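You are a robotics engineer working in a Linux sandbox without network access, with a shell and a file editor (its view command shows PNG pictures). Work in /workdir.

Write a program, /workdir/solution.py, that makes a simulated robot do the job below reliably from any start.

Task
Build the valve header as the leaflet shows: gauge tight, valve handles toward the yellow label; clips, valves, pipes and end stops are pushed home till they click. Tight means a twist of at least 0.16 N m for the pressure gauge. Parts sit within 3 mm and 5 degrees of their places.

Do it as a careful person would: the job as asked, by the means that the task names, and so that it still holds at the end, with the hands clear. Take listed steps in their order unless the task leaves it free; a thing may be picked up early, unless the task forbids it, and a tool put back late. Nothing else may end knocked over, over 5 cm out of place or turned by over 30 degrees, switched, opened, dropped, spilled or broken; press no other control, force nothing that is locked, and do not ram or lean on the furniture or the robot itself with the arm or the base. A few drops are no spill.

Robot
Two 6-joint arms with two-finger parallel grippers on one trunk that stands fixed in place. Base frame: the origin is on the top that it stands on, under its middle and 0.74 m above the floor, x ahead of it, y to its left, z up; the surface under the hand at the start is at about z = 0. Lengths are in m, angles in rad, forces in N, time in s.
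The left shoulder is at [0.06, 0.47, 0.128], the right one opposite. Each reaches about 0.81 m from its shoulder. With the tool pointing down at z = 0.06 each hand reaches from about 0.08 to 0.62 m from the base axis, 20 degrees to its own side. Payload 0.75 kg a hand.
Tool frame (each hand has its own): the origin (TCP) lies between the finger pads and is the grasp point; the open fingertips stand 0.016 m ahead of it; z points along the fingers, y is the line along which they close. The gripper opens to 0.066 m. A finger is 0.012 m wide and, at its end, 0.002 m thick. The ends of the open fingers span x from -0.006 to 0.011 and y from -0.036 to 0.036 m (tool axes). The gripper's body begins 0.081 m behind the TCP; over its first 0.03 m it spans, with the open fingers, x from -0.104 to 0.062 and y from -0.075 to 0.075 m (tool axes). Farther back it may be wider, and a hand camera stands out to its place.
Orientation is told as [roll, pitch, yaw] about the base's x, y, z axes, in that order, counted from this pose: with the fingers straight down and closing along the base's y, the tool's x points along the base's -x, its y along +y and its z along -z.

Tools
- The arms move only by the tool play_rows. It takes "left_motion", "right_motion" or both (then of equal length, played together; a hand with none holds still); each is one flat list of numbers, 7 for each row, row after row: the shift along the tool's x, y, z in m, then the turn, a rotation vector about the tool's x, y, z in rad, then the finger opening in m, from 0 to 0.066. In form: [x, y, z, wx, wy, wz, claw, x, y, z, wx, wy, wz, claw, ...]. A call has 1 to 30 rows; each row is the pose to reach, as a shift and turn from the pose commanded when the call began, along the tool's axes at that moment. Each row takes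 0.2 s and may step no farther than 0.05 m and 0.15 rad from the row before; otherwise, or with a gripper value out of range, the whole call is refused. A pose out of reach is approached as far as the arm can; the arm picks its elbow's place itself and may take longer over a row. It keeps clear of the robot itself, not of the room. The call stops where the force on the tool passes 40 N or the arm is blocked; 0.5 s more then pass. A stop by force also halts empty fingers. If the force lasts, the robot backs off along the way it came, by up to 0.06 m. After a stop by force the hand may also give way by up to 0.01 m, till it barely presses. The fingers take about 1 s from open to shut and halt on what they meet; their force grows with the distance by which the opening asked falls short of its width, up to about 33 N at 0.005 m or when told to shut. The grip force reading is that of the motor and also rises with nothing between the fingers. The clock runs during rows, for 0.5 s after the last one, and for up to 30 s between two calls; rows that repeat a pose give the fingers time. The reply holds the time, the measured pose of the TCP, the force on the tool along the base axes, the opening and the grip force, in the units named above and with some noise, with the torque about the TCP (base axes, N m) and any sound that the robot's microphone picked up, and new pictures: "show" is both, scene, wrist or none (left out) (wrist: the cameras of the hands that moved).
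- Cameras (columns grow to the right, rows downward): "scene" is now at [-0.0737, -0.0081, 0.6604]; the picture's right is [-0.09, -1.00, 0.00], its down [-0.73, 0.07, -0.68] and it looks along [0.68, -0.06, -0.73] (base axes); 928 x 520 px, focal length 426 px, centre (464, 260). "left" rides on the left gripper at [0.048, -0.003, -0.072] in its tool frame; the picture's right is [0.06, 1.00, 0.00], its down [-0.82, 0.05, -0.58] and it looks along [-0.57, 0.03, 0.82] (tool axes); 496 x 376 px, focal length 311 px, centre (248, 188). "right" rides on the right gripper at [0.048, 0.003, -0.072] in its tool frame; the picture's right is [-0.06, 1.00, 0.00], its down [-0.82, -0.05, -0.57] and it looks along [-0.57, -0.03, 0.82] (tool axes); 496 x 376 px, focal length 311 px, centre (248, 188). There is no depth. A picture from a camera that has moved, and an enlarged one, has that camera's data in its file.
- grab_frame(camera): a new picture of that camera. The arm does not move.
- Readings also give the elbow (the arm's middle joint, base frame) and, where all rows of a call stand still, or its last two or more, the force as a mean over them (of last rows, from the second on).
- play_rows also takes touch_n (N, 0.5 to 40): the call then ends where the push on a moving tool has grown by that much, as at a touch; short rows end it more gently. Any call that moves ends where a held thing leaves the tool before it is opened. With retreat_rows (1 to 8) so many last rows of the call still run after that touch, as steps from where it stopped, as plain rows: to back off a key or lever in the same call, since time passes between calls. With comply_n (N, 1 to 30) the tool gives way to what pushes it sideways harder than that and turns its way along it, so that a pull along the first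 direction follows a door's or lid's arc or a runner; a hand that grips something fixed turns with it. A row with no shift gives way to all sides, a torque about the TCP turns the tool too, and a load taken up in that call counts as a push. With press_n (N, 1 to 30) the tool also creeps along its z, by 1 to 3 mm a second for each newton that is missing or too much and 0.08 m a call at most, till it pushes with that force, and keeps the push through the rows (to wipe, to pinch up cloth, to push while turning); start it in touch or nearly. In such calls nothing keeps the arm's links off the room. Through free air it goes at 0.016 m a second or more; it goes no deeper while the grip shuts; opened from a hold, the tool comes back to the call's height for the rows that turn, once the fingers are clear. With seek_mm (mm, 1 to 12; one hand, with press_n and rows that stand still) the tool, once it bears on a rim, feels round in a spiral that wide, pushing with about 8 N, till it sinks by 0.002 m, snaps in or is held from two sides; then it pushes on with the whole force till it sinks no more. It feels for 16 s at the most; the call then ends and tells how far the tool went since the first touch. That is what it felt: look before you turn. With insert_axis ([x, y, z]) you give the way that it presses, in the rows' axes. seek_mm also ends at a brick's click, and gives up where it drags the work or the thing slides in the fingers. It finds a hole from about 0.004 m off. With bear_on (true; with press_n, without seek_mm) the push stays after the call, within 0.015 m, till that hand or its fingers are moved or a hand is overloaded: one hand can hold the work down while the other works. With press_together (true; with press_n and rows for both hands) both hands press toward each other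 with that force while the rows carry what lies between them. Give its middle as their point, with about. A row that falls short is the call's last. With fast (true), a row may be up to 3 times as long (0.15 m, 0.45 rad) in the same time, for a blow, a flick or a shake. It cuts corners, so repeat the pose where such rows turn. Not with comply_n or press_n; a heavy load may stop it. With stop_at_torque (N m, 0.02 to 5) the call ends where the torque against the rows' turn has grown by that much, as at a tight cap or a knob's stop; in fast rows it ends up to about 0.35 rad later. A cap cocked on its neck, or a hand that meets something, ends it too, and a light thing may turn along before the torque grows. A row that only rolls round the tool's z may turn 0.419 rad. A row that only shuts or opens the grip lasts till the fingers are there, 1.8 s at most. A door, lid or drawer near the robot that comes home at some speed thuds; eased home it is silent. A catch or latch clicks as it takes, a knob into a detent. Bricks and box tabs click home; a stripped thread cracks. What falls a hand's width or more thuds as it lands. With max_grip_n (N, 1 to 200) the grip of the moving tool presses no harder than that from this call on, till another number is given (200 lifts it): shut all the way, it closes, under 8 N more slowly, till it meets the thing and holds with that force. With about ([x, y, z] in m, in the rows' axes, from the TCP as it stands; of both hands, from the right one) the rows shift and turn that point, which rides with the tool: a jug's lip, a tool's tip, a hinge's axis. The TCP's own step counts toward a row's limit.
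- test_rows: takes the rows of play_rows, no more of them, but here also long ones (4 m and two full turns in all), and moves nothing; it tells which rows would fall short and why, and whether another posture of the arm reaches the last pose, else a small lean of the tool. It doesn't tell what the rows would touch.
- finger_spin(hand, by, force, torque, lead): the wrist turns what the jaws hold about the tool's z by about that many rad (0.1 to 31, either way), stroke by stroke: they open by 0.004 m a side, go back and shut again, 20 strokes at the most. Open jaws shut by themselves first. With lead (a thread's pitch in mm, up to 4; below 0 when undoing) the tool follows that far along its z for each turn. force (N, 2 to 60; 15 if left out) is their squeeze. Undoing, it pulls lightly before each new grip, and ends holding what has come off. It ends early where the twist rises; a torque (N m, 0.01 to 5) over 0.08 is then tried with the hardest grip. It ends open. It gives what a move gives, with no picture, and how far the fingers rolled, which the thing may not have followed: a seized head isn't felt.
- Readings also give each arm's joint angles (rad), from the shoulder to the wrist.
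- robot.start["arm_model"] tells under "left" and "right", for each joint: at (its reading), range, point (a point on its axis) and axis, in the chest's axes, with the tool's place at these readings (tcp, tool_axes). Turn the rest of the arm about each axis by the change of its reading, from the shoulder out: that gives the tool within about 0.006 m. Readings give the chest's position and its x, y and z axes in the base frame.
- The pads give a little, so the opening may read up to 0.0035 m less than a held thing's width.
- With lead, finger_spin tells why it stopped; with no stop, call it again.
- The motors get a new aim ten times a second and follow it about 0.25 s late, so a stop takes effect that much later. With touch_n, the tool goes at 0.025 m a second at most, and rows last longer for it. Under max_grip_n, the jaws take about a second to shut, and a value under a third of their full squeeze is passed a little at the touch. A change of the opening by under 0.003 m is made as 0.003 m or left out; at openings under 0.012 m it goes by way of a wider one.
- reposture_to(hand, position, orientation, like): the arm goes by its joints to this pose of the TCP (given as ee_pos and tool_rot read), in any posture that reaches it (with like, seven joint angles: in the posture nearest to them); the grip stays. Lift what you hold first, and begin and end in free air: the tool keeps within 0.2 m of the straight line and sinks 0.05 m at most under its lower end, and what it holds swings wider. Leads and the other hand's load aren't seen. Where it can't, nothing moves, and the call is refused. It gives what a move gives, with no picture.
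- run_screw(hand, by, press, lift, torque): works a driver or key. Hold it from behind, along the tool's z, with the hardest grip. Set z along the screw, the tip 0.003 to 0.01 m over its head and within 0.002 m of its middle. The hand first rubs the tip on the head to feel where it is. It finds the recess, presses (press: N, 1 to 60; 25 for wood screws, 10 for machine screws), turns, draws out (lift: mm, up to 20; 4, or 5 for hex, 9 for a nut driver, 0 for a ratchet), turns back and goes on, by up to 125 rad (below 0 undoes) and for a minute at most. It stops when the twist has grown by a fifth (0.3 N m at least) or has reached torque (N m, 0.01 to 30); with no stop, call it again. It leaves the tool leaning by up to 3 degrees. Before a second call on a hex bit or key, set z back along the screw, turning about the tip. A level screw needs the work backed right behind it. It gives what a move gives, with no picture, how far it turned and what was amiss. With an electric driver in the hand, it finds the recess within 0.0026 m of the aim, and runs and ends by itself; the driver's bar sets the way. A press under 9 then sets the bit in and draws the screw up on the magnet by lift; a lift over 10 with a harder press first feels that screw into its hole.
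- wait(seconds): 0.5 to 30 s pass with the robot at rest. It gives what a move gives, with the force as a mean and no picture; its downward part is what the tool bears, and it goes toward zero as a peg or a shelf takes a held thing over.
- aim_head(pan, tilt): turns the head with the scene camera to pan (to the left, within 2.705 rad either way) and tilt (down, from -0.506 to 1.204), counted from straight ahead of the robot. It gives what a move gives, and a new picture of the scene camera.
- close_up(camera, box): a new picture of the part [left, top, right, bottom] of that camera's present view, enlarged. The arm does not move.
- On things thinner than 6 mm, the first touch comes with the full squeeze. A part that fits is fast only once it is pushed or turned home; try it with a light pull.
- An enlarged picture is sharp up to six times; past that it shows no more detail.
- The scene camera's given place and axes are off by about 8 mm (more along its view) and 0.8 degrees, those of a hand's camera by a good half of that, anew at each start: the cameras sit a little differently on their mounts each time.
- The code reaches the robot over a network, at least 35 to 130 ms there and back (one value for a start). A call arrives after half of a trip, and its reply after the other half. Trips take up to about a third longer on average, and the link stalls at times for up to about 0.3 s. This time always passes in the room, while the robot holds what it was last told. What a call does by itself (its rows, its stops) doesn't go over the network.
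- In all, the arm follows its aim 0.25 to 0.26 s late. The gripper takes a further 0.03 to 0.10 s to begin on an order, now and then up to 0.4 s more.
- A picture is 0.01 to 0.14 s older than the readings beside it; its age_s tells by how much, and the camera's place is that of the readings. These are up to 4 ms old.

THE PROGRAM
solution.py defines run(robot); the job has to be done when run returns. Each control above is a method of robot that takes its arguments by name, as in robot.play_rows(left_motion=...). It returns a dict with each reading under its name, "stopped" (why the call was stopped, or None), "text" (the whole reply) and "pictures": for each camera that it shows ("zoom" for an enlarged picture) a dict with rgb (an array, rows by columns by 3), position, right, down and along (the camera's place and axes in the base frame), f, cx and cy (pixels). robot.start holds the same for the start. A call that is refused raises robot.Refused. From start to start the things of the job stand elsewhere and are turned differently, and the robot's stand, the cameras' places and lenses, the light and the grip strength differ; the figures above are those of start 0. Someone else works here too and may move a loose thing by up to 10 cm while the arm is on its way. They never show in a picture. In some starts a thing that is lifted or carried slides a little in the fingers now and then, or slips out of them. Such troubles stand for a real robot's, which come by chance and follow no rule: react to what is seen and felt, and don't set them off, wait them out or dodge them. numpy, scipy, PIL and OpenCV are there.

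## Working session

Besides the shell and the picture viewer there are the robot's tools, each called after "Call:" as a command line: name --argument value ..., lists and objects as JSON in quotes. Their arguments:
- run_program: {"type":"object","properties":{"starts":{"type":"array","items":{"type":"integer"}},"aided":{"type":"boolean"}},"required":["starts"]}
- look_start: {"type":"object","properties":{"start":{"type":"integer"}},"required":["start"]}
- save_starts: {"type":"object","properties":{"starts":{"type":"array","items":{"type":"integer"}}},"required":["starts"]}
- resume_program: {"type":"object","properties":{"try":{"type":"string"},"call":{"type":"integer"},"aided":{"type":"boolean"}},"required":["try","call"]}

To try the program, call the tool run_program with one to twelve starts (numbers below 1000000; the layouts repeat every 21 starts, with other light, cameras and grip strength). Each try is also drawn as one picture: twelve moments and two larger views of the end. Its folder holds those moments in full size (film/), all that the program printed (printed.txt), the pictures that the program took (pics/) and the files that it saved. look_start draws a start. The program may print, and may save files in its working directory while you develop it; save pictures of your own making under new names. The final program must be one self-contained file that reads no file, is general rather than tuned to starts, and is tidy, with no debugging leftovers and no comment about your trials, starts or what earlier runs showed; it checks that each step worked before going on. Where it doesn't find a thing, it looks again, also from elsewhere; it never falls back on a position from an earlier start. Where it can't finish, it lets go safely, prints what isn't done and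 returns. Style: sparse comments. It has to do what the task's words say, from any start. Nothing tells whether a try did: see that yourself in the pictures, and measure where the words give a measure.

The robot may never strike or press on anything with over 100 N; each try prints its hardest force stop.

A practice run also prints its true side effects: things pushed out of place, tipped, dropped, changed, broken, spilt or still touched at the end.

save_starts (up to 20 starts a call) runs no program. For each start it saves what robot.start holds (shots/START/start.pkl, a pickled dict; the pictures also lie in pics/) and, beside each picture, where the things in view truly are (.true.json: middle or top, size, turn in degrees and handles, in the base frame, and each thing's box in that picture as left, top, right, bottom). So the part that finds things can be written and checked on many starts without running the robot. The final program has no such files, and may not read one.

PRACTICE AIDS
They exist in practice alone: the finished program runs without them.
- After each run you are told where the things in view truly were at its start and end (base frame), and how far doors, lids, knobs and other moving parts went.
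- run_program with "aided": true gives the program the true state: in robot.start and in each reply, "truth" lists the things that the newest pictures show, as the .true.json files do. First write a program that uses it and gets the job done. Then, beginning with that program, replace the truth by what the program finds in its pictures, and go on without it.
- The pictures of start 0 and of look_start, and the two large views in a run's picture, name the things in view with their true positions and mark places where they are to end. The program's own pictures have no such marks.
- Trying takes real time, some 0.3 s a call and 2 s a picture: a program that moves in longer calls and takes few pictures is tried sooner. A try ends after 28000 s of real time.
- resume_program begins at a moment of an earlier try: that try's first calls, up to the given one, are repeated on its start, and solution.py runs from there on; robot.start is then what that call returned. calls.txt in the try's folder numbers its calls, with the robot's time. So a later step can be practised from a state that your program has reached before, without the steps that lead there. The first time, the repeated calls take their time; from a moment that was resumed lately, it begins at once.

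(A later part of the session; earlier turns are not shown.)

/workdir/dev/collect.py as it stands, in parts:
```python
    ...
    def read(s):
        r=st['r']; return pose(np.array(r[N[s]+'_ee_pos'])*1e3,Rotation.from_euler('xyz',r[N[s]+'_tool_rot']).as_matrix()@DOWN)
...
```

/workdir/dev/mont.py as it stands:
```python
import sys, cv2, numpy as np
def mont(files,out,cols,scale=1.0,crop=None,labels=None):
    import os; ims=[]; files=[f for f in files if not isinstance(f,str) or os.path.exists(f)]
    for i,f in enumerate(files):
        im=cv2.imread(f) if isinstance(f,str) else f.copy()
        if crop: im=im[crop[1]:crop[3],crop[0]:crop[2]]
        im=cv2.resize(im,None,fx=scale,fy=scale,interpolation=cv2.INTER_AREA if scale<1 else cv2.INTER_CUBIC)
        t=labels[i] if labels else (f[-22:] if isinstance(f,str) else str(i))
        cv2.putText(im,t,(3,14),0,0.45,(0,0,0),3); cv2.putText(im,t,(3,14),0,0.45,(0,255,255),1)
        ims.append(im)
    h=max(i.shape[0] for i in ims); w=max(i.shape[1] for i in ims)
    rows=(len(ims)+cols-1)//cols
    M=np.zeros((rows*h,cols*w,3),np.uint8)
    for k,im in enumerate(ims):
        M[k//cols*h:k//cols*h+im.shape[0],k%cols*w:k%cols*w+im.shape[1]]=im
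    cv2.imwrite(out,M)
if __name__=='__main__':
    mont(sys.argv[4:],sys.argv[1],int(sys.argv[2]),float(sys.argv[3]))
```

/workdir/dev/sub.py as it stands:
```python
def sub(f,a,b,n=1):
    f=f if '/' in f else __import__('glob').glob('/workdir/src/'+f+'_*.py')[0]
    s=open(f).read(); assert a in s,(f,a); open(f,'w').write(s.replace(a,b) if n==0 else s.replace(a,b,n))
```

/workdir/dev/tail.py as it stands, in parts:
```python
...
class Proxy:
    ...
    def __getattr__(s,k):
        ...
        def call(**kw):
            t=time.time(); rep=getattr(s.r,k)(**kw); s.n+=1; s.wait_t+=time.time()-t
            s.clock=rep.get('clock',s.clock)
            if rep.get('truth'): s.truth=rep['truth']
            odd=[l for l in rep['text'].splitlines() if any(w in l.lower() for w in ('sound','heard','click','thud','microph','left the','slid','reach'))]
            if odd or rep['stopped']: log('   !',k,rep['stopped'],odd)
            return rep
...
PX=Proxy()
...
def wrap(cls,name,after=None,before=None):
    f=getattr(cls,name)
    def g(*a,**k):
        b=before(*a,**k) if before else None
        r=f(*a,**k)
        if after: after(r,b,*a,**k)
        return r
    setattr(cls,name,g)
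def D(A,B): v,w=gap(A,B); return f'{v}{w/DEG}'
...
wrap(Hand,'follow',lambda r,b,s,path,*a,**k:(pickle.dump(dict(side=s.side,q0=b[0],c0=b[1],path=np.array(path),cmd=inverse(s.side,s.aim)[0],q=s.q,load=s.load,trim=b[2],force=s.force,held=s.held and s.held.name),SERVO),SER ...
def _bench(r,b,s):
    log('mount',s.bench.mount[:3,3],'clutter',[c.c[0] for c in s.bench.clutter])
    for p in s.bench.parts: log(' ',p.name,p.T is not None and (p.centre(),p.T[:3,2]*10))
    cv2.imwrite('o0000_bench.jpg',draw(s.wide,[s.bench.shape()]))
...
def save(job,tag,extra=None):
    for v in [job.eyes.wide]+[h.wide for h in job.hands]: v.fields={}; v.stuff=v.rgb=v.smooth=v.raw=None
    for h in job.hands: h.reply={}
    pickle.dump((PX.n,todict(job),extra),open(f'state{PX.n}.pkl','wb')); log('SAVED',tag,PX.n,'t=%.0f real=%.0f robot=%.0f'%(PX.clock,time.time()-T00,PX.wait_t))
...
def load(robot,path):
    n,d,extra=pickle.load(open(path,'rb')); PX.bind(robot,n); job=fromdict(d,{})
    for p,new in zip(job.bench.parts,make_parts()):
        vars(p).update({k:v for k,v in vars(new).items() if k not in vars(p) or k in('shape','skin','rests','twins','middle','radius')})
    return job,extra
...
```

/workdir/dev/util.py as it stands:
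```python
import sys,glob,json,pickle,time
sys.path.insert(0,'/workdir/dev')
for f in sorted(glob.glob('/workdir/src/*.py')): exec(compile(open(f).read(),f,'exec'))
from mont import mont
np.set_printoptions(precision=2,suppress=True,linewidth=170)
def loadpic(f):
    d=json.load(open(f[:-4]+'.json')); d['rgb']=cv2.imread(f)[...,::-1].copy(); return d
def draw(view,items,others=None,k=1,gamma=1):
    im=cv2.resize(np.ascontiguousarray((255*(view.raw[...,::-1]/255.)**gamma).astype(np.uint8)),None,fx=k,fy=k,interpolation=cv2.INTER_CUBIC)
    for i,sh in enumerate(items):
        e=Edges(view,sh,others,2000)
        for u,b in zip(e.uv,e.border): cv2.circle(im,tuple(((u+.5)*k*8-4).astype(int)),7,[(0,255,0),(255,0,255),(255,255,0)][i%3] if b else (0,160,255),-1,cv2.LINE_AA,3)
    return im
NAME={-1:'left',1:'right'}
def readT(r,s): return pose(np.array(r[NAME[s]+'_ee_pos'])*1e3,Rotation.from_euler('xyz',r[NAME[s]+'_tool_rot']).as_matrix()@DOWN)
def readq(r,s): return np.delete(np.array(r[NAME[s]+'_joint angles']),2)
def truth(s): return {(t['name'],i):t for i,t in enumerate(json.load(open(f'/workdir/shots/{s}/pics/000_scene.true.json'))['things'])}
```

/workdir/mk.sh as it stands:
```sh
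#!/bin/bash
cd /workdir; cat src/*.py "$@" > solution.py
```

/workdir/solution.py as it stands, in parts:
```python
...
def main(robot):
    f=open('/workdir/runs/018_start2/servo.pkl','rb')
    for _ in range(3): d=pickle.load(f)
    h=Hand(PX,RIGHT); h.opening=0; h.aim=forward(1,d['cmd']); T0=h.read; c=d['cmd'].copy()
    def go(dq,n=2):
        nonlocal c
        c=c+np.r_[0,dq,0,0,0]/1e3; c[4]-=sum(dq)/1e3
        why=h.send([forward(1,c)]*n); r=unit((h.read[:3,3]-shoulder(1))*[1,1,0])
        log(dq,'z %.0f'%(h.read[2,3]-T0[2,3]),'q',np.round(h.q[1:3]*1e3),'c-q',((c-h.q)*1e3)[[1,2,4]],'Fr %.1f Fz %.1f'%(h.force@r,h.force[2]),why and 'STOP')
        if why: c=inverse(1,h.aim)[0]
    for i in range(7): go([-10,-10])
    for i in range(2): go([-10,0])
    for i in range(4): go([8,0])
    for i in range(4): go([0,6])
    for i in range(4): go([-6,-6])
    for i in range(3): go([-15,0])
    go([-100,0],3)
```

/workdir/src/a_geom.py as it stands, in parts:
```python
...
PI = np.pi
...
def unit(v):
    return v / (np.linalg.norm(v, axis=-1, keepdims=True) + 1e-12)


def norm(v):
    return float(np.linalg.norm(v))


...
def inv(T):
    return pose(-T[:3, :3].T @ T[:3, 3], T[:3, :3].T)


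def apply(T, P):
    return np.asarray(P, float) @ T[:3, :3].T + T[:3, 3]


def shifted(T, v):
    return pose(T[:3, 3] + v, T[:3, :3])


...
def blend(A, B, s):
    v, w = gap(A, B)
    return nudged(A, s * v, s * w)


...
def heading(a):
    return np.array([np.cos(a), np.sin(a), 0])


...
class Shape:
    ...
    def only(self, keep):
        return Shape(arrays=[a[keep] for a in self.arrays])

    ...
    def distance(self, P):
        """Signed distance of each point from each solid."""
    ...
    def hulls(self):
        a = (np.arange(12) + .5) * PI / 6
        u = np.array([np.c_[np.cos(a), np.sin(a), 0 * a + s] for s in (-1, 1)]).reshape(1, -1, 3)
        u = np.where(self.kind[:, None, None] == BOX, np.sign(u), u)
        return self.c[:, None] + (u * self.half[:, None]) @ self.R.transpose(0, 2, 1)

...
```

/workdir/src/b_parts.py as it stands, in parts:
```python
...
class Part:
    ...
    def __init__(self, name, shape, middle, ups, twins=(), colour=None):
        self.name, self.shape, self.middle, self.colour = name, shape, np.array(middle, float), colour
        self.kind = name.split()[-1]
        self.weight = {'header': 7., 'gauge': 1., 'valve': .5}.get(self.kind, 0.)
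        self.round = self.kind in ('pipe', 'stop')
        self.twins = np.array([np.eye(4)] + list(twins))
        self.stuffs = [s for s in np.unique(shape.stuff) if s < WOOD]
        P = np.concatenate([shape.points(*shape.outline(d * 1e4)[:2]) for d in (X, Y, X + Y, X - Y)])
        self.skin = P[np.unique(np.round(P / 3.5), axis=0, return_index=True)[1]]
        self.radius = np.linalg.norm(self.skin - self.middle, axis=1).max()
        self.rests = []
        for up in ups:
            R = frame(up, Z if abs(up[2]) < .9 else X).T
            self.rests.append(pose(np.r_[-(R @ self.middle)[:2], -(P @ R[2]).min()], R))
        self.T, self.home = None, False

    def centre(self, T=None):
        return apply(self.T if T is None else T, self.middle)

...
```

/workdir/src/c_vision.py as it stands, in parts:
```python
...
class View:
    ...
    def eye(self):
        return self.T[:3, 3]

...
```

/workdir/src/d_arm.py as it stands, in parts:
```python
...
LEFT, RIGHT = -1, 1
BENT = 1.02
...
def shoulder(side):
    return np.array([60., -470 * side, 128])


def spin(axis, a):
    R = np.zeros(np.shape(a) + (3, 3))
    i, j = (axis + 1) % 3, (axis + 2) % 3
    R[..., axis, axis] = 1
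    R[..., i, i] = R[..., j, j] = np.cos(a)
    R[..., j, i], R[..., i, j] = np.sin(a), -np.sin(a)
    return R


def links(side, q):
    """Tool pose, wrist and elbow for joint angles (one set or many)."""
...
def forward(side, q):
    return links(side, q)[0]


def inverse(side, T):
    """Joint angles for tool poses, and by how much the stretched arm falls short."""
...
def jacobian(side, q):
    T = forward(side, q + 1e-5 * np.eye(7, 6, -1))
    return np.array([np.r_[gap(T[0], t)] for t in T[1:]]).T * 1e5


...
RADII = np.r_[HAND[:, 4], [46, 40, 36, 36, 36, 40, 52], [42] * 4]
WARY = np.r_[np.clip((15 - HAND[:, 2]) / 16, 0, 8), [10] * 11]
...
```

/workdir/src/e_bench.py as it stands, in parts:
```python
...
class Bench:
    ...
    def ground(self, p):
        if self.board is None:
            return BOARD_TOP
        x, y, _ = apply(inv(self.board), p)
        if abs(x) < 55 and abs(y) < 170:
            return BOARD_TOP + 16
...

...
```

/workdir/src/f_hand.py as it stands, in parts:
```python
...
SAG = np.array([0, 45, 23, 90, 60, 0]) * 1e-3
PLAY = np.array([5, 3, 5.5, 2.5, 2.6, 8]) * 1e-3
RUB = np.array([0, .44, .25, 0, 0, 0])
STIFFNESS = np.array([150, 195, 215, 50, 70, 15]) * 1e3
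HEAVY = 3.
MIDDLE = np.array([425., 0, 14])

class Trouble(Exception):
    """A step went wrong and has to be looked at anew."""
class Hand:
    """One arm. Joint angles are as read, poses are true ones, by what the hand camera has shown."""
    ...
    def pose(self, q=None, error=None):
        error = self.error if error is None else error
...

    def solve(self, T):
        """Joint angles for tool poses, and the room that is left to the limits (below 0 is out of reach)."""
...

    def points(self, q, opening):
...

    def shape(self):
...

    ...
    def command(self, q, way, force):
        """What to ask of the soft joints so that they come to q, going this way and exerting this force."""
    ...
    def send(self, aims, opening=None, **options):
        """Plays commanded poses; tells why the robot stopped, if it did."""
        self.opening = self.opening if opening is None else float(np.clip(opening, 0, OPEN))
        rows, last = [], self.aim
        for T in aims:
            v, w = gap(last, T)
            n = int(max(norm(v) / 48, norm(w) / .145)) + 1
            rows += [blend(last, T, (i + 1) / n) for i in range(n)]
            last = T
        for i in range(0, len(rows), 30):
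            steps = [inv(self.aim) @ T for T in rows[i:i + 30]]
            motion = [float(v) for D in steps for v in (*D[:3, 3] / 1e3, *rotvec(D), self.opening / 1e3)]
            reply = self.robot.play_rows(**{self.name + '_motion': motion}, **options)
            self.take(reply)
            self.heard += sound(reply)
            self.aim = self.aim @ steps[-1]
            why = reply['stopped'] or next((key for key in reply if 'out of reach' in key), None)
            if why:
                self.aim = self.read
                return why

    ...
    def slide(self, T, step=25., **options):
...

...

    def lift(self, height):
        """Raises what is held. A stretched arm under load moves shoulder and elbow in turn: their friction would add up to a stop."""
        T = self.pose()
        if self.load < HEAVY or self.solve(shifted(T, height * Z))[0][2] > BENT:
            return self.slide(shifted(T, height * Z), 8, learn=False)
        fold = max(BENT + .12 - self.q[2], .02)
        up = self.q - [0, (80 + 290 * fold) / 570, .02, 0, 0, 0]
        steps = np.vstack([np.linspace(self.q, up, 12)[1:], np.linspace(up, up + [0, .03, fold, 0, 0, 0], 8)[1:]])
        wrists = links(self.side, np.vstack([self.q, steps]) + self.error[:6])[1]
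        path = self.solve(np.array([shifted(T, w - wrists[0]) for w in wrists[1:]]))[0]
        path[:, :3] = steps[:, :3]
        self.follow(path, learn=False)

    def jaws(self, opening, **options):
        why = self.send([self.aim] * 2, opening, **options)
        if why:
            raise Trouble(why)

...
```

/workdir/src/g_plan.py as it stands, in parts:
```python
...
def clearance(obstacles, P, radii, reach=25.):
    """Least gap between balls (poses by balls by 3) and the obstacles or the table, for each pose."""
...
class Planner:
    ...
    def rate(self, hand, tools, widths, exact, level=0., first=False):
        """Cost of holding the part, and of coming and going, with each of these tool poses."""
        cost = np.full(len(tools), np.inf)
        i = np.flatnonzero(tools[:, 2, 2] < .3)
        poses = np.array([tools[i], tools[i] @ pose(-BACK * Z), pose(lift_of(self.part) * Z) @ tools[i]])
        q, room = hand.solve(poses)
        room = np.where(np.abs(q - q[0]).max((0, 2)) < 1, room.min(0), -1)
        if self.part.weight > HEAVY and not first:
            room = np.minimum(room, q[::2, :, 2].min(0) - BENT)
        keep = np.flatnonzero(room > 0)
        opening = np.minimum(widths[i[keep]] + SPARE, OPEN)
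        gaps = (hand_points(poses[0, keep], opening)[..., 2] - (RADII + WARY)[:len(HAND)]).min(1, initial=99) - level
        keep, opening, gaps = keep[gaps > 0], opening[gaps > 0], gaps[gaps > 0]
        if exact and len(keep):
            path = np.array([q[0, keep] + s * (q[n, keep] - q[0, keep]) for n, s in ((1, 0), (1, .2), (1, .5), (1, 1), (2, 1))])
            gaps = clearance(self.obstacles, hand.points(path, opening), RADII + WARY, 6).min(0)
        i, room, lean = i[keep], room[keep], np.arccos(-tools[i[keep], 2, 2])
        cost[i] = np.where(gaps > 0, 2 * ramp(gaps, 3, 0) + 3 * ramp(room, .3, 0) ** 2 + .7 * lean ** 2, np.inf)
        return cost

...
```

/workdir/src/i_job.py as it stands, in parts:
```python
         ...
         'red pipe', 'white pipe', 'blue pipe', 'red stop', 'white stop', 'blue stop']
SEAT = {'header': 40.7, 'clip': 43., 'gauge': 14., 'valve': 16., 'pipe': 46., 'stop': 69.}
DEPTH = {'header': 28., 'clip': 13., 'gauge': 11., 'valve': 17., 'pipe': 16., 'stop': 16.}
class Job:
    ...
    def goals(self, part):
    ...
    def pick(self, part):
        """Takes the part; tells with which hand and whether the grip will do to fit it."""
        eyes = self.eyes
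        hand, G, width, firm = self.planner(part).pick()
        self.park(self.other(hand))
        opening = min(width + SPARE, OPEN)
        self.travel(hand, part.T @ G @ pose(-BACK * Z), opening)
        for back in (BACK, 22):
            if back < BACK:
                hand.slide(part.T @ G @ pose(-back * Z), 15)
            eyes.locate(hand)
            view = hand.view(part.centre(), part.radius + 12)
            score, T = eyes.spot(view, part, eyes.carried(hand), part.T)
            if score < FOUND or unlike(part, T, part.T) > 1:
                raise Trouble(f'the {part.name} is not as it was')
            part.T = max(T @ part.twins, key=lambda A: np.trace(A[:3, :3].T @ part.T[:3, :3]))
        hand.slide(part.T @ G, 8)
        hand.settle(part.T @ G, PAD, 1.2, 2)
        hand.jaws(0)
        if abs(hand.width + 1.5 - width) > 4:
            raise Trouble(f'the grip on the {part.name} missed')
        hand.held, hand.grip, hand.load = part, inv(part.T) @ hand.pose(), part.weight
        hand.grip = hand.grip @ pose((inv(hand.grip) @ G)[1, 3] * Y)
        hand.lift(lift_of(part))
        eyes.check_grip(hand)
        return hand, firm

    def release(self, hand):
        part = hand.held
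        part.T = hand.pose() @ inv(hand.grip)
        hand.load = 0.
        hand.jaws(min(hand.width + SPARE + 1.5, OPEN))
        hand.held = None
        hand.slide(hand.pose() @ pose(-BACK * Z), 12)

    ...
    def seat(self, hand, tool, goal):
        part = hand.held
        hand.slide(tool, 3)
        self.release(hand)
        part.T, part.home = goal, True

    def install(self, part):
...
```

```bash
cd /workdir; cat > dev/t3.py <<'EOF'
exec(open("/workdir/dev/util.py").read())
from scipy.optimize import least_squares
rows=[]
for st in (13,14,15,16):
    log=pickle.load(open(f'/workdir/runs/012_start{st}/log.pkl','rb'))
    for e in log:
        if e['tag'] in('look','move','fingers') and e['cmd'] is not None:
            s=e['side']; r=e['r']; q=inverse(s,readT(r,s))[0]; qc=inverse(s,e['cmd'])[0]; J=jacobian(s,q); J[:3]/=1e3
            W=np.r_[r[NAME[s]+'_force'],r[NAME[s]+'_torque']]
            T=forward(s,q+1e-4*np.eye(7,6,-1)); body=T[:,2,3]-100*T[:,2,2]; lever=(body[0]-body[1:])*10
            if e['tag']=='look': rows.append((J,W,lever,q-qc,q,np.sign(qc-e['q0'])))
J=np.array([r[0] for r in rows]); W=np.array([r[1] for r in rows]); lev=np.array([r[2] for r in rows]); dq=np.array([r[3] for r in rows]); way=np.array([r[5] for r in rows])
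tau=np.einsum('nij,ni->nj',J,W); tp=np.einsum('nij,ni->nj',J[:,:3],W[:,:3])
for j in range(6):
    A=np.c_[dq[:,j],lev[:,j],way[:,j]]; c=np.linalg.lstsq(A,tau[:,j],rcond=None)[0]; print(j,c,np.std(tau[:,j]),np.std(tau[:,j]-A@c))
print(np.corrcoef(np.c_[tau,tp[:,4]].T))
print(W[:8]); print(J[0])
EOF
python3 dev/t3.py
```

```text
0 [32.39  0.    0.08] 0.6947251848774291 0.6871505124653978
1 [41.94 -1.    0.84] 1.0368236644744386 0.9680805962596116
2 [25.73 -0.31 -2.63] 3.0246520777431387 1.1326951826122453
3 [ 0.66 -0.24 -0.08] 0.23444109061506302 0.22191929921040077
4 [ 36.35 -17.36   0.88] 2.327407423858854 2.111508658049031
5 [ 1.33  0.   -0.09] 0.10349906040968812 0.03331884039282761
[[ 1.    0.2   0.39 -0.36  0.42  0.05  0.42]
 [ 0.2   1.    0.74 -0.24  0.65  0.16  0.65]
 [ 0.39  0.74  1.   -0.34  0.99 -0.    0.99]
 [-0.36 -0.24 -0.34  1.   -0.36  0.37 -0.36]
 [ 0.42  0.65  0.99 -0.36  1.   -0.05  1.  ]
 [ 0.05  0.16 -0.    0.37 -0.05  1.   -0.04]
 [ 0.42  0.65  0.99 -0.36  1.   -0.04  1.  ]]
[[-11.6    5.6   -0.5    0.13  -0.06  -0.15]
 [  8.1  -10.5    1.    -0.04   0.09   0.04]
 [ -2.4    0.7   -1.8    0.     0.13   0.13]
 [  9.5   -8.9    0.2    0.    -0.15  -0.15]
 [  0.8   -0.3    2.8    0.11  -0.09  -0.14]
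 [  8.9   -5.3   -1.2    0.08   0.1   -0.05]
 [ -8.6   10.5   -3.3    0.01  -0.05  -0.07]
 [  7.1   -6.5   -0.6    0.13  -0.02  -0.15]]
[[-0.36  0.01 -0.17 -0.04 -0.19  0.  ]
 [-0.5  -0.01  0.08 -0.13  0.02  0.  ]
 [ 0.   -0.6  -0.37  0.11 -0.05  0.  ]
 [-0.    0.43  0.43 -0.89  0.24 -0.11]
 [-0.    0.9   0.9   0.42  0.73  0.68]
 [-1.    0.    0.    0.15 -0.64  0.73]]
```

```bash
cd /workdir; cat >> dev/t3.py <<'EOF'
print('----')
Q=np.array([r[4] for r in rows])
Jw=J[:,:3,:3].copy()
sides=[]
for st in (13,14,15,16):
    for e in pickle.load(open(f'/workdir/runs/012_start{st}/log.pkl','rb')):
        if e['tag']=='look': sides.append(e['side'])
for i,(q,s) in enumerate(zip(Q,sides)):
    w=links(s,q+1e-4*np.eye(4,6,-1))[1]; Jw[i]=(w[1:]-w[0]).T*10
for name,JJ in (('wrist',Jw),('tcp',J[:,:3,:3])):
  tau=np.einsum('nij,ni->nj',JJ,W[:,:3])
  for j in range(3):
    A=np.c_[dq[:,:3],lev[:,j],way[:,:3]]; c=np.linalg.lstsq(A,tau[:,j],rcond=None)[0]; print(name,j,c,'%.2f %.2f'%(np.std(tau[:,j]),np.std(tau[:,j]-A@c)))
EOF
python3 dev/t3.py | sed -n '/----/,$p'
```

```text
----
wrist 0 [39.14  0.28 -0.28  0.   -0.04 -0.09 -0.06] 0.35 0.27
wrist 1 [ 14.6  137.81  57.98  -5.8    0.01  -0.09   0.42] 1.75 0.31
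wrist 2 [12.71 39.91 32.71 -3.73  0.09  0.35 -0.6 ] 0.88 0.36
tcp 0 [-7.93 -9.41 22.67 -0.   -0.13 -0.06 -0.06] 0.71 0.64
tcp 1 [ 5.12 54.74 26.55 -1.85 -0.    0.   -1.07] 1.08 0.60
tcp 2 [ -6.54 -44.58   3.22   2.88   0.02   0.46  -2.13] 3.07 0.98
```

```bash
cd /workdir; cat >> dev/t3.py <<'EOF'
print('====')
def model(p,JJ):
    t=p[:3]*(dq[:,:3]-np.r_[0,p[3:5]]*lev[:,:3]); H=JJ.transpose(0,2,1)@JJ+p[5]**2*np.eye(3)
    return (JJ@np.linalg.solve(H,t[...,None]))[...,0]
r=least_squares(lambda p:(model(p,Jw)-W[:,:3]).ravel(),[50,190,100,.045,.023,.1]); print(np.round(r.x*[1,1,1,1e3,1e3,1e3],1),r.fun.std(),W[:,:3].std())
for q in ([.75,.96,.78,0,.6,0],[.75,.66,1.24,0,.6,0],[.75,.3,1.5,0,.6,0]):
    w=links(1,np.array(q)+1e-4*np.eye(4,6,-1))[1]; JJ=(w[1:]-w[0]).T*10; A=JJ@np.linalg.inv(JJ.T@JJ+r.x[5]**2*np.eye(3))*r.x[:3]/100
    print(q,'Fr',heading(.75)@A,'Fz',A[2])
EOF
python3 dev/t3.py | sed -n '/====/,$p'
```

```text
====
[ 45.3 167.2  63.3  36.2  24.4  39.4] 3.2193584513667726 7.128301667233992
[0.75, 0.96, 0.78, 0, 0.6, 0] Fr [-0.    7.83 -5.74] Fz [-0.   -1.79 -0.81]
[0.75, 0.66, 1.24, 0, 0.6, 0] Fr [-0.    5.53 -3.79] Fz [-0.   -2.07 -0.8 ]
[0.75, 0.3, 1.5, 0, 0.6, 0] Fr [-0.    5.25 -2.95] Fz [-0.   -1.35 -1.38]
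```

```bash
cd /workdir; cat > dev/x.py <<'EOF'
def main(robot):
    f=open('/workdir/runs/018_start2/servo.pkl','rb')
    for _ in range(3): d=pickle.load(f)
    h=Hand(PX,RIGHT); h.opening=30; h.aim=forward(1,d['cmd']); T0=h.read; c=d['cmd'].copy()
    def go(dq,n=2):
        nonlocal c
        c=c+np.r_[0,dq,0,0,0]/1e3; c[4]-=sum(dq)/1e3
        why=h.send([forward(1,c)]*n); r=unit((h.read[:3,3]-shoulder(1))*[1,1,0])
        log(dq,'z %.0f'%(h.read[2,3]-T0[2,3]),'q',np.round(h.q[1:3]*1e3),'c-q',((c-h.q)*1e3)[[1,2,4]],'Fr %.1f Fz %.1f'%(h.force@r,h.force[2]),why and 'STOP')
        if why: c=inverse(1,h.aim)[0]
    go([0,0],4)
    for i in range(4): go([-10,0])
    go([20,0])
    for i in range(2): go([10,0])
    c=d['cmd'].copy(); go([0,0]); h.jaws(0)
    P=forward(1,c); P=shifted(P,[-48,-20,0]); h.send([blend(h.aim,P,s) for s in np.linspace(.1,1,10)]); c=inverse(1,P)[0]; go([0,0])
    for i in range(5): go([0,-20])
    for i in range(6): go([-12,-10])
    for i in range(6): go([18,0])
EOF
./mk.sh dev/tail.py dev/x.py
```

```text
(no output)
```

Call:
resume_program --try "018_start2" --call 39

```text
start 2: the program ran to its end; ended at 98 s after 29 calls; force stops 0; side effects: none; picture: runs/020_start2/film.png
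truly, at the start (base frame, m): brass header middle [0.575, 0.041, 0.039], turned 90.0 degrees; saddle clip middle [0.496, -0.232, 0.024], turned 131.0 degrees; saddle clip middle [0.64, 0.295, 0.016], turned 89.0 degrees; pressure gauge middle [0.354, 0.359, 0.025], turned 148.0 degrees; red push-fit valve middle [0.527, -0.185, 0.045], turned 90.0 degrees; white push-fit valve middle [0.472, -0.169, 0.024], turned 178.0 degrees; blue push-fit valve middle [0.386, -0.212, 0.024], turned -52.0 degrees; red pipe length middle [0.52, 0.285, 0.057], turned 90.0 degrees; white pipe length middle [0.445, 0.285, 0.057], turned 90.0 degrees; blue pipe length middle [0.37, 0.285, 0.057], turned 90.0 degrees; red end stop middle [0.672, -0.035, 0.011], turned -67.0 degrees; white end stop middle [0.479, 0.416, 0.011], turned -64.0 degrees; blue end stop middle [0.391, -0.297, 0.025], turned 128.0 degrees; leaflet middle [0.186, 0.146, 0.133], turned 88.0 degrees; header mount middle [0.425, 0.05, 0.042], turned 90.0 degrees; valve header board middle [0.485, 0.05, 0.016], turned 90.0 degrees
truly, at the end (base frame, m): brass header middle [0.546, 0.011, 0.039], turned 82.0 degrees; saddle clip middle [0.64, 0.295, 0.016], turned 89.0 degrees; pressure gauge middle [0.354, 0.359, 0.025], turned 148.0 degrees; red push-fit valve middle [0.527, -0.185, 0.045], turned 90.0 degrees; white push-fit valve middle [0.472, -0.169, 0.024], turned 178.0 degrees; blue push-fit valve middle [0.386, -0.212, 0.024], turned -52.0 degrees; red pipe length middle [0.52, 0.285, 0.057], turned 90.0 degrees; white pipe length middle [0.445, 0.285, 0.057], turned 90.0 degrees; blue pipe length middle [0.37, 0.285, 0.057], turned 90.0 degrees; red end stop middle [0.672, -0.035, 0.011], turned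 -67.0 degrees; white end stop middle [0.479, 0.416, 0.011], turned -64.0 degrees; blue end stop middle [0.391, -0.297, 0.025], turned 128.0 degrees; valve header board middle [0.485, 0.05, 0.016], turned 90.0 degrees; header mount middle [0.425, 0.05, 0.042], turned 90.0 degrees; scrap tray middle [0.3, 0.495, 0.013], turned 90.0 degrees; leaflet middle [0.186, 0.146, 0.133], turned 88.0 degrees
```

```bash
cd /workdir; dev/L 020_start2
```

```text
[1] [0, 0] z 0 q [963. 834.] c-q [-21.6 -15.8   1.3] Fr 3.9 Fz -0.2 None
[2] [-10, 0] z -1 q [964. 832.] c-q [-33.3 -13.8  -2.8] Fr 2.6 Fz -2.6 None
[3] [-10, 0] z 1 q [955. 842.] c-q [-33.9 -23.2   6.1] Fr 6.5 Fz -3.4 None
[4] [-10, 0] z 4 q [951. 838.] c-q [-40.2 -19.5  -3.3] Fr 12.5 Fz -4.5 None
[5] [-10, 0] z 13 q [935. 843.] c-q [-34.2 -24.2  11.3] Fr 19.5 Fz -3.3 None
[6] [20, 0] z 14 q [937. 841.] c-q [-15.7 -22.3   1.9] Fr -9.1 Fz 1.0 None
[7] [10, 0] z 11 q [942. 838.] c-q [-11.1 -19.7  -7. ] Fr -13.2 Fz 1.9 None
[8] [10, 0] z 9 q [946. 840.] c-q [ -5.4 -21.5   4.7] Fr -7.6 Fz 2.5 None
[9] [0, 0] z 9 q [947. 838.] c-q [ -6.2 -19.5   3.3] Fr -7.4 Fz 2.8 None
[10]     jaws 0 -> 15.2 27.8
[12] [0, 0] z 6 q [ 773. 1187.] c-q [-27.3   6.3  -5.5] Fr 15.2 Fz 0.3 None
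[13] [0, -20] z 6 q [ 773. 1185.] c-q [-27.9 -11.7  -3. ] Fr 7.8 Fz -1.5 None
[14] [0, -20] z 6 q [ 773. 1181.] c-q [-27.5 -28.1  -3.1] Fr -10.2 Fz -4.7 None
[15] [0, -20] z 13 q [ 772. 1163.] c-q [-26.6 -30.   -2.6] Fr -11.7 Fz -5.6 None
[16] [0, -20] z 21 q [ 773. 1138.] c-q [-27.4 -25.5  -4.5] Fr -11.8 Fz -5.1 None
[17] [0, -20] z 29 q [ 774. 1116.] c-q [-28.8 -23.3  -7.6] Fr -15.4 Fz -5.2 None
[18] [-12, -10] z 35 q [ 773. 1102.] c-q [-39.2 -18.6  -3.7] Fr -8.0 Fz -7.2 None
[19]    ! play_rows stopped in row 2 (right hand): the held thing left the tool; the commanded pose is now the measured one ['stopped in row 2 (right hand): the held thing left the tool; the
[19] [-12, -10] z 52 q [ 759. 1084.] c-q [-37.5 -11.   -1.1] Fr -1.8 Fz 0.5 STOP
[20] [-12, -10] z 53 q [ 759. 1081.] c-q [-12.4  -6.7  -2.5] Fr -3.1 Fz -3.4 None
[21] [-12, -10] z 58 q [ 756. 1072.] c-q [-20.9  -7.9  -1.6] Fr 2.0 Fz -4.1 None
[22] [-12, -10] z 71 q [ 740. 1064.] c-q [-17.   -9.9   0.9] Fr -0.3 Fz -5.0 None
[23] [-12, -10] z 82 q [ 732. 1049.] c-q [-20.7  -4.6  -3.7] Fr 5.6 Fz -3.9 None
[24] [18, 0] z 82 q [ 731. 1048.] c-q [-2.  -3.6 -3. ] Fr -5.7 Fz -2.1 None
[25] [18, 0] z 79 q [ 738. 1045.] c-q [  9.5  -1.3 -11.1] Fr -14.3 Fz -0.2 None
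[26] [18, 0] z 70 q [ 757. 1042.] c-q [ 8.4  2.1 -9.9] Fr -6.7 Fz 2.5 None
[27] [18, 0] z 58 q [ 775. 1043.] c-q [  8.5   0.7 -10.7] Fr -8.7 Fz 1.9 None
[28] [18, 0] z 49 q [ 789. 1042.] c-q [12.   1.7 -3.9] Fr -4.2 Fz 2.1 None
[29] [18, 0] z 38 q [ 807. 1043.] c-q [12.3  1.1 -1.4] Fr -0.7 Fz 2.5 None
[29] END t=98 real=33 robot=32
```

```bash
cd /workdir; python3 - <<'EOF'
s=open('dev/x.py').read()
a=s.index("    go([0,0],4)")
s=s[:a].replace("h.opening=30","h.opening=0")+'''    P=forward(1,c); P=shifted(P,[-40,-25,0]); h.send([blend(h.aim,P,s) for s in np.linspace(.1,1,10)]); c=inverse(1,P)[0]; go([0,0])
    for i in range(3): go([-10,-25])
    for i in range(7): go([-12,-12])
    for i in range(5): go([20,0])
'''
open('dev/x.py','w').write(s)
EOF
./mk.sh dev/tail.py dev/x.py
```

```text
(no output)
```

Call:
resume_program --try "018_start2" --call 39

```text
start 2: the program ran to its end; ended at 84 s after 17 calls; force stops 0; side effects: manifold bar is still touched; picture: runs/021_start2/film.png
truly, at the start (base frame, m): brass header middle [0.575, 0.041, 0.039], turned 90.0 degrees; saddle clip middle [0.496, -0.232, 0.024], turned 131.0 degrees; saddle clip middle [0.64, 0.295, 0.016], turned 89.0 degrees; pressure gauge middle [0.354, 0.359, 0.025], turned 148.0 degrees; red push-fit valve middle [0.527, -0.185, 0.045], turned 90.0 degrees; white push-fit valve middle [0.472, -0.169, 0.024], turned 178.0 degrees; blue push-fit valve middle [0.386, -0.212, 0.024], turned -52.0 degrees; red pipe length middle [0.52, 0.285, 0.057], turned 90.0 degrees; white pipe length middle [0.445, 0.285, 0.057], turned 90.0 degrees; blue pipe length middle [0.37, 0.285, 0.057], turned 90.0 degrees; red end stop middle [0.672, -0.035, 0.011], turned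 -67.0 degrees; white end stop middle [0.479, 0.416, 0.011], turned -64.0 degrees; blue end stop middle [0.391, -0.297, 0.025], turned 128.0 degrees; leaflet middle [0.186, 0.146, 0.133], turned 88.0 degrees; header mount middle [0.425, 0.05, 0.042], turned 90.0 degrees; valve header board middle [0.485, 0.05, 0.016], turned 90.0 degrees
truly, at the end (base frame, m): brass header middle [0.56, 0.006, 0.103], turned 81.0 degrees; saddle clip middle [0.64, 0.295, 0.016], turned 89.0 degrees; pressure gauge middle [0.354, 0.359, 0.025], turned 148.0 degrees; white push-fit valve middle [0.472, -0.169, 0.024], turned 178.0 degrees; blue push-fit valve middle [0.386, -0.212, 0.024], turned -52.0 degrees; red pipe length middle [0.52, 0.285, 0.057], turned 90.0 degrees; white pipe length middle [0.445, 0.285, 0.057], turned 90.0 degrees; blue pipe length middle [0.37, 0.285, 0.057], turned 90.0 degrees; white end stop middle [0.479, 0.416, 0.011], turned -64.0 degrees; blue end stop middle [0.391, -0.297, 0.025], turned 128.0 degrees; valve header board middle [0.485, 0.05, 0.016], turned 90.0 degrees; header mount middle [0.425, 0.05, 0.042], turned 90.0 degrees; scrap tray middle [0.3, 0.495, 0.013], turned 90.0 degrees; leaflet middle [0.186, 0.146, 0.133], turned 88.0 degrees
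```

```bash
cd /workdir; dev/L 021_start2
```

```text
[2] [0, 0] z -1 q [ 782. 1188.] c-q [-34.1  -0.2   0.6] Fr 16.2 Fz -0.5 None
[3] [-10, -25] z -1 q [ 780. 1187.] c-q [-41.9 -23.9   0.9] Fr 0.8 Fz -5.0 None
[4] [-10, -25] z 4 q [ 780. 1172.] c-q [-51.5 -33.8  -4.5] Fr -0.7 Fz -10.6 None
[5] [-10, -25] z 12 q [ 779. 1151.] c-q [-61.  -38.2  -1.7] Fr 3.1 Fz -12.4 None
[6] [-12, -12] z 25 q [ 768. 1135.] c-q [-62.2 -33.8   0.7] Fr 2.5 Fz -13.3 None
[7] [-12, -12] z 36 q [ 754. 1129.] c-q [-60.4 -39.4   4.7] Fr 5.3 Fz -11.8 None
[8] [-12, -12] z 49 q [ 742. 1114.] c-q [-59.9 -37.    5.3] Fr 3.6 Fz -13.1 None
[9] [-12, -12] z 62 q [ 730. 1099.] c-q [-60.  -33.4   2.5] Fr 3.8 Fz -13.1 None
[10] [-12, -12] z 73 q [ 721. 1087.] c-q [-62.7 -33.7   3.5] Fr 3.1 Fz -12.5 None
[11] [-12, -12] z 87 q [ 706. 1072.] c-q [-59.4 -30.5  -2.8] Fr 2.4 Fz -11.2 None
[12] [-12, -12] z 96 q [ 693. 1067.] c-q [-59.1 -38.3   0.7] Fr 4.1 Fz -12.4 None
[13] [20, 0] z 99 q [ 694. 1062.] c-q [-39.9 -32.5  -7.8] Fr -5.0 Fz -8.8 None
[14] [20, 0] z 101 q [ 695. 1057.] c-q [-20.5 -28.2  -5.1] Fr -9.0 Fz -3.8 None
[15] [20, 0] z 85 q [ 719. 1058.] c-q [-25.  -28.8 -10. ] Fr -16.9 Fz -5.4 None
[16] [20, 0] z 75 q [ 735. 1058.] c-q [-21.1 -29.3  -3.4] Fr -12.0 Fz -4.4 None
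[17] [20, 0] z 61 q [ 764. 1047.] c-q [-29.6 -17.9 -13.7] Fr -17.6 Fz -5.7 None
[17] END t=84 real=24 robot=23
```

```bash
cd /workdir; python3 - <<'EOF'
exec(open('dev/sub.py').read())
s=open('src/f_hand.py').read()
a=s.index("    def lift(self"); b=s.index("    def jaws(self")
s=s[:a]+'''    def lift(self, height):
        T = shifted(self.pose(), height * Z)
        for _ in range(3):
            self.slide(T, 8)
            if self.pose()[2, 3] > T[2, 3] - 5:
                return
        raise Trouble('the load does not come up')

'''+s[b:]
open('src/f_hand.py','w').write(s)
sub('f',"[5, 3, 5.5, 2.5, 2.6, 8]","[5, 7, 7, 2.5, 2.6, 8]")
sub('f',"[0, .44, .25, 0, 0, 0]","[0, .26, .25, 0, 0, 0]")
sub('f',"                self.aim = self.read\n","                self.aim = forward(self.side, self.command(self.q[None], 0, 0)[0])\n")
sub('f',"HEAVY = 3.\n","HEAVY, LOADED_REACH = 3., 650.\n")
sub('b',"'header': 7., 'gauge': 1., 'valve': .5","'header': 5.3, 'gauge': .7, 'valve': .4")
sub('d',"def spin(axis","def stretch(side, p):\n    return np.linalg.norm((p - shoulder(side))[..., :2], axis=-1)\n\n\ndef spin(axis")
sub('g',"""        if self.part.weight > HEAVY and not first:
            room = np.minimum(room, q[::2, :, 2].min(0) - BENT)
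""","""        if self.part.weight > HEAVY:
            room = np.minimum(room, (LOADED_REACH + 80 * first - stretch(hand.side, tools[i, :3, 3])) / 250)
            room = np.minimum(room, q[::2, :, 2].min(0) - BENT + .3 * first)
""")
sub('i',"""        hand.held, hand.grip, hand.load = part, inv(part.T) @ hand.pose(), part.weight
        hand.grip = hand.grip @ pose((inv(hand.grip) @ G)[1, 3] * Y)
""","""        hand.held, hand.grip = part, inv(part.T) @ hand.pose()
        hand.grip = hand.grip @ pose((inv(hand.grip) @ G)[1, 3] * Y)
        if part.weight > HEAVY:
            self.draw_near(hand)
        hand.load = part.weight
""")
sub('i',"    def release(self","""    def draw_near(self, hand):
        \"\"\"Slides a heavy part toward the shoulder, as far as is free: the stretched arm cannot lift it.\"\"\"
        part, T = hand.held, hand.pose()
        near = self.bench.shape(part)
        near = near.only(near.hulls()[..., 2].max(1) > self.bench.ground(part.centre()) + 2)
        best, skin = T, apply(part.T, part.skin[::2])
        for a in np.arange(0, 2 * PI, PI / 12):
            for far in range(5, 80, 5):
                to = shifted(T, far * heading(a))
                if stretch(hand.side, to[:3, 3]) > stretch(hand.side, T[:3, 3]) - .6 * far:
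                    break
                q = hand.solve(to)[0]
                if near.distance(skin + far * heading(a)).min() < 7 or clearance(near, hand.points(q[None], hand.width), RADII + WARY)[0] < 0:
                    break
                best = min(best, to, key=lambda A: max(stretch(hand.side, A[:3, 3]), LOADED_REACH) + .1 * norm((A - T)[:3, 3]))
        if best is not T:
            hand.slide(best, 6)
            part.T = hand.pose() @ inv(hand.grip)

    def release(self""")
EOF
cat > dev/x.py <<'EOF'
def main(robot):
    job,_=load(robot,'/workdir/runs/013_start2/state31.pkl')
    job.install(job.bench['header']); save(job,'header')
EOF
./mk.sh dev/tail.py dev/x.py
```

```text
(no output)
```

Call:
resume_program --try "013_start2" --call 31 --aided true

```text
start 2: the program ran to its end; ended at 111 s after 47 calls; force stops 0; side effects: none; picture: runs/022_start2/film.png
truly, at the start (base frame, m): brass header middle [0.575, 0.041, 0.039], turned 90.0 degrees; saddle clip middle [0.496, -0.232, 0.024], turned 131.0 degrees; saddle clip middle [0.64, 0.295, 0.016], turned 89.0 degrees; pressure gauge middle [0.354, 0.359, 0.025], turned 148.0 degrees; red push-fit valve middle [0.527, -0.185, 0.045], turned 90.0 degrees; white push-fit valve middle [0.472, -0.169, 0.024], turned 178.0 degrees; blue push-fit valve middle [0.386, -0.212, 0.024], turned -52.0 degrees; red pipe length middle [0.52, 0.285, 0.057], turned 90.0 degrees; white pipe length middle [0.445, 0.285, 0.057], turned 90.0 degrees; blue pipe length middle [0.37, 0.285, 0.057], turned 90.0 degrees; red end stop middle [0.672, -0.035, 0.011], turned -67.0 degrees; white end stop middle [0.479, 0.416, 0.011], turned -64.0 degrees; blue end stop middle [0.391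, -0.297, 0.025], turned 128.0 degrees; leaflet middle [0.186, 0.146, 0.133], turned 88.0 degrees; header mount middle [0.425, 0.05, 0.042], turned 90.0 degrees; valve header board middle [0.485, 0.05, 0.016], turned 90.0 degrees
truly, at the end (base frame, m): brass header middle [0.425, 0.041, 0.066], turned 90.0 degrees; saddle clip middle [0.496, -0.232, 0.024], turned 131.0 degrees; saddle clip middle [0.64, 0.295, 0.016], turned 89.0 degrees; pressure gauge middle [0.354, 0.359, 0.025], turned 148.0 degrees; red push-fit valve middle [0.527, -0.185, 0.045], turned 90.0 degrees; white push-fit valve middle [0.472, -0.169, 0.024], turned 178.0 degrees; blue push-fit valve middle [0.386, -0.212, 0.024], turned -52.0 degrees; red pipe length middle [0.52, 0.285, 0.057], turned 90.0 degrees; white pipe length middle [0.445, 0.285, 0.057], turned 90.0 degrees; blue pipe length middle [0.37, 0.285, 0.057], turned 90.0 degrees; red end stop middle [0.672, -0.035, 0.011], turned -67.0 degrees; white end stop middle [0.479, 0.416, 0.011], turned -64.0 degrees; header mount middle [0.425, 0.05, 0.042], turned 90.0 degrees; valve header board middle [0.485, 0.05, 0.016], turned 90.0 degrees; leaflet middle [0.186, 0.146, 0.133], turned 88.0 degrees; scrap tray middle [0.3, 0.495, 0.013], turned 90.0 degrees
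```

```bash
cd /workdir; dev/L 022_start2 50
```

```text
[31] plan header right w 15.8 firm True cost 9.0 z [ 7.2  4.2 -5.6] at [582.4  64.3  30.2] 1s
[33]   locate right 0.41 n312 [ 1.3 -0.2  0.7][-0. -0.  0.]
[34]   spot header 0.75 [-0.4 -0.4  0.1][-0.1 -0.3 -0.4]
[35]     slide [ 1.5 -0.7  2. ][ 0.1 -0.3  0.1] F [0.4 0.  0.9] load 0.0
[36]   locate right 0.37 n220 [ 1.1 -0.4  0.9][ 0.  -0.1  0.1]
[37]   spot header 0.71 [-0.1 -0.  -0. ][ 0.2 -0.1  0.4]
[38]     slide [ 0.2 -1.2  0.7][-0.2 -0.  -0.2] F [-0.3 -0.9  1.3] load 0.0
[40]     settle [-0.  -0.3  2.5] 2
[41]     jaws 0 -> 15.6 28.5
[42]     slide [ 3.  -2.9  0.7][ 0.2 -0.1 -0.6] F [1.6 0.  0.4] load 0.0
[43]     slide [-2.2  2.2 -0. ][-0.  -0.1  0.4] F [ 7.3  8.1 -7.8] load 5.3
[44]   grip 0.37 w15.6 [-0.6 -0.8  1.3][ 1.8 -0.4  1.2] [(array([514.,  23.,  75.]), 88.0, 1)]
[44]  put True [433.5  67.6  54.7] z [ 7.   4.4 -5.6] 0s
[46]   locate right 0.48 n71 [ 1.3 -2.7 -1.4][-0.3  0.2 -0.1]
[47]   grip 0.35 w15.6 [-0.3 -0.5  0.4][ 0.5 -2.1 -1.6] [(array([423.,  41., 102.]), 91.0, 1)]
[48]     slide [ 0.7 -1.6  0.7][-0.3  0.1  0.1] F [-2.9 -4.9 -7.7] load 5.3
[50]     reg 0.43 [0.1 0.7 0.4]
[50]     reg 0.37 [ 0.1 -0.2 -0.1]
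[50]   held 0.36 off [ 1.8 -1.7  0.4] tilt [ 1.3 -0.1] yaw 0.5 dgrip [-0.6  0.8  1. ][-1.1  0.8  0.4] [(array([426.,  40.,  96.]), 90.0, 2)]
[51]     slide [ 0.1  0.3 -0.1][-0.2 -0.1  0.2] F [ 0.7  1.6 -5.6] load 5.3
[51]     settle [-0.1 -0.2  0.2] 0
[53]     reg 0.43 [0.  0.5 0.2]
[53]     reg 0.38 [ 0.1 -0.3 -0. ]
[53]   held 0.38 off [0.7 0.1 0.2] tilt [0.7 0.2] yaw 0.1 dgrip [-0.1  0.3  0.1][-0.3  0.8  0.3] [(array([425.,  42.,  96.]), 89.0, 1)]
[58]     settle [0.9 0.3 1.2] 5
[60]     reg 0.44 [0.  0.5 0.3]
[60]     reg 0.36 [ 0.  -0.4  0. ]
[60]   held 0.39 off [-0.4 -0.9 -1.4] tilt [1.4 0.2] yaw 0.1 dgrip [0.1 0.1 0. ][0.  0.4 0.1] [(array([424.,  40.,  95.]), 89.0, 1)]
[61]     slide [-0.7 -1.  -1.6][-0.2  0.2  0. ] F [ 2.3  4.4 -7.8] load 5.3
[65]     settle [-0.2 -0.   0.4] 4
[67]     reg 0.44 [0.3 0.9 0.5]
[67]     reg 0.38 [ 0.  -0.4  0. ]
[67]   held 0.38 off [ 0.6 -0.6  0.1] tilt [ 0.4 -0.2] yaw -0.3 dgrip [0.  0.2 0.1][-0.1  0.3  0.3] [(array([425.,  41.,  96.]), 89.0, 0)]
[72]     settle [0.2 1.3 1.3] 5
[74]     reg 0.48 [0.2 0.9 0.5]
[74]     reg 0.38 [ 0.  -0.4  0. ]
[74]   held 0.38 off [ 0.9 -1.2 -0.4] tilt [ 1.1 -0.3] yaw -0.4 dgrip [-0.1  0.2  0.1][-0.1  0.5  0.2] [(array([425.,  40.,  96.]), 89.0, 0)]
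[75]     settle [0.2 0.  0.4] 1
[76]     slide [0.2 0.6 3.3][ 0.3 -0.2 -0. ] F [-0.1 -0.9 -4.4] load 5.3
[77]     jaws 29.0 -> 28.5 0.1
[78]     slide [0.1 0.1 1.4][ 0.3 -0.1 -0.3] F [ 1.3  2.2 -1.6] load 0.0
[78] SAVED header 78 t=111 real=64 robot=54
[78] END t=111 real=64 robot=54
```

```bash
cd /workdir; python3 - <<'EOF'
exec(open('dev/sub.py').read())
sub('f',"    def lift(self","""    def bear(self, q, force):
        \"\"\"Asks the joints for these angles and for a downward push on top.\"\"\"
        way = np.sign(-jacobian(self.side, q)[2] / STIFFNESS * 1e5).round() * (np.abs(jacobian(self.side, q)[2]) > 30)
        return self.send(forward(self.side, self.command(np.array([q, q]), way * (force > 0), -force * Z)))

    def lift(self""")
sub('i',"""        hand.slide(tool, 3)
        self.release(hand)
""","""        hand.heard = ''
        hand.slide(tool, 2, learn=False)
        q = hand.solve(tool)[0]
        for force in (5, 10, 15, 20, 25, 30):
            if 'click' in hand.heard or hand.bear(q, force):
                break
        hand.bear(hand.q, 0)
        self.release(hand)
""")
sub('i',"'header': 40.7,","'header': 43.5,")
sub('dev/tail.py',"def _bench(","""wrap(Hand,'bear',lambda r,b,s,q,f:log('    bear',f,D(s.pose(q),s.pose()),'F',s.force,r))
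def _bench(""")
sub('dev/tail.py',"if any(w in l.lower() for w in ('sound','heard','click','thud','microph','left the','slid','reach'))]","if any(w in l.lower() for w in ('sound','heard','click','thud','microph','left the','slid','reach')) and not l.startswith('stopped')]")
EOF
cat > dev/x.py <<'EOF'
def main(robot):
    job,_=load(robot,'/workdir/runs/022_start2/state78.pkl')
    h=job.bench['header']; h.T=job.goals(h)[0]
    for n in ('first clip','second clip'):
        job.install(job.bench[n]); save(job,n)
EOF
./mk.sh dev/tail.py dev/x.py
```

```text
(no output)
```

Call:
resume_program --try "022_start2" --call 78 --aided true

```text
start 2: the program ran to its end; ended at 119 s after 4 calls; force stops 0; side effects: none; picture: runs/023_start2/film.png
truly, at the start (base frame, m): brass header middle [0.575, 0.041, 0.039], turned 90.0 degrees; saddle clip middle [0.496, -0.232, 0.024], turned 131.0 degrees; saddle clip middle [0.64, 0.295, 0.016], turned 89.0 degrees; pressure gauge middle [0.354, 0.359, 0.025], turned 148.0 degrees; red push-fit valve middle [0.527, -0.185, 0.045], turned 90.0 degrees; white push-fit valve middle [0.472, -0.169, 0.024], turned 178.0 degrees; blue push-fit valve middle [0.386, -0.212, 0.024], turned -52.0 degrees; red pipe length middle [0.52, 0.285, 0.057], turned 90.0 degrees; white pipe length middle [0.445, 0.285, 0.057], turned 90.0 degrees; blue pipe length middle [0.37, 0.285, 0.057], turned 90.0 degrees; red end stop middle [0.672, -0.035, 0.011], turned -67.0 degrees; white end stop middle [0.479, 0.416, 0.011], turned -64.0 degrees; blue end stop middle [0.391, -0.297, 0.025], turned 128.0 degrees; leaflet middle [0.186, 0.146, 0.133], turned 88.0 degrees; header mount middle [0.425, 0.05, 0.042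], turned 90.0 degrees; valve header board middle [0.485, 0.05, 0.016], turned 90.0 degrees
truly, at the end (base frame, m): brass header middle [0.425, 0.041, 0.066], turned 90.0 degrees; saddle clip middle [0.496, -0.232, 0.024], turned 131.0 degrees; saddle clip middle [0.64, 0.295, 0.016], turned 89.0 degrees; pressure gauge middle [0.354, 0.359, 0.025], turned 148.0 degrees; red push-fit valve middle [0.527, -0.185, 0.045], turned 90.0 degrees; white push-fit valve middle [0.472, -0.169, 0.024], turned 178.0 degrees; blue push-fit valve middle [0.386, -0.212, 0.024], turned -52.0 degrees; red pipe length middle [0.52, 0.285, 0.057], turned 90.0 degrees; white pipe length middle [0.445, 0.285, 0.057], turned 90.0 degrees; blue pipe length middle [0.37, 0.285, 0.057], turned 90.0 degrees; red end stop middle [0.672, -0.035, 0.011], turned -67.0 degrees; white end stop middle [0.479, 0.416, 0.011], turned -64.0 degrees; blue end stop middle [0.391, -0.297, 0.025], turned 128.0 degrees; scrap tray middle [0.3, 0.495, 0.013], turned 90.0 degrees; valve header board middle [0.485, 0.05, 0.016], turned 90.0 degrees; header mount middle [0.425, 0.05, 0.042], turned 90.0 degrees
Traceback (most recent call last):
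  File "solution.py", line 1801, in run
    try: main(robot)
         ~~~~^^^^^^^
  File "solution.py", line 1808, in main
    job.install(job.bench[n]); save(job,n)
    ~~~~~~~~~~~^^^^^^^^^^^^^^
  File "solution.py", line 1697, in install
    hand, firm = self.pick(part)
                 ~~~~~~~~~^^^^^^
  File "solution.py", line 1604, in pick
    raise Trouble(f'the {part.name} is not as it was')
<run_path>.Trouble: the first clip is not as it was
```

```bash
cd /workdir; dev/L 023_start2 150 | grep -v ' reg ' | tail -70
```

```text
[78] plan first clip right w 46 firm True cost 0.5 z [-2.6  3.  -9.2] at [ 503.  -213.8   26.3] 0s
[81]   locate right 0.27 n317 [1.2 0.5 1. ][ 0.1  0.1 -0.2]
[82]   spot first clip 0.16 [ 0.2 -1.2 -0.1][0.2 0.2 0.5]
[82] Traceback (most recent call last):
<run_path>.Trouble: the first clip is not as it was

[82] END t=119 real=54 robot=4
```

```bash
cd /workdir; dev/L 013_start2 60 | head -16 | grep clip; python3 dev/mont.py view/a.png 3 0.8 runs/023_start2/o*.jpg $(ls runs/013_start2/pics/*zoom.png | sed -n 11,12p)
```

```text
[17]   first clip (array([ 503. , -213.8,   26.3]), array([ 0.1, -0.1, 10. ]))
[17]   second clip False
```

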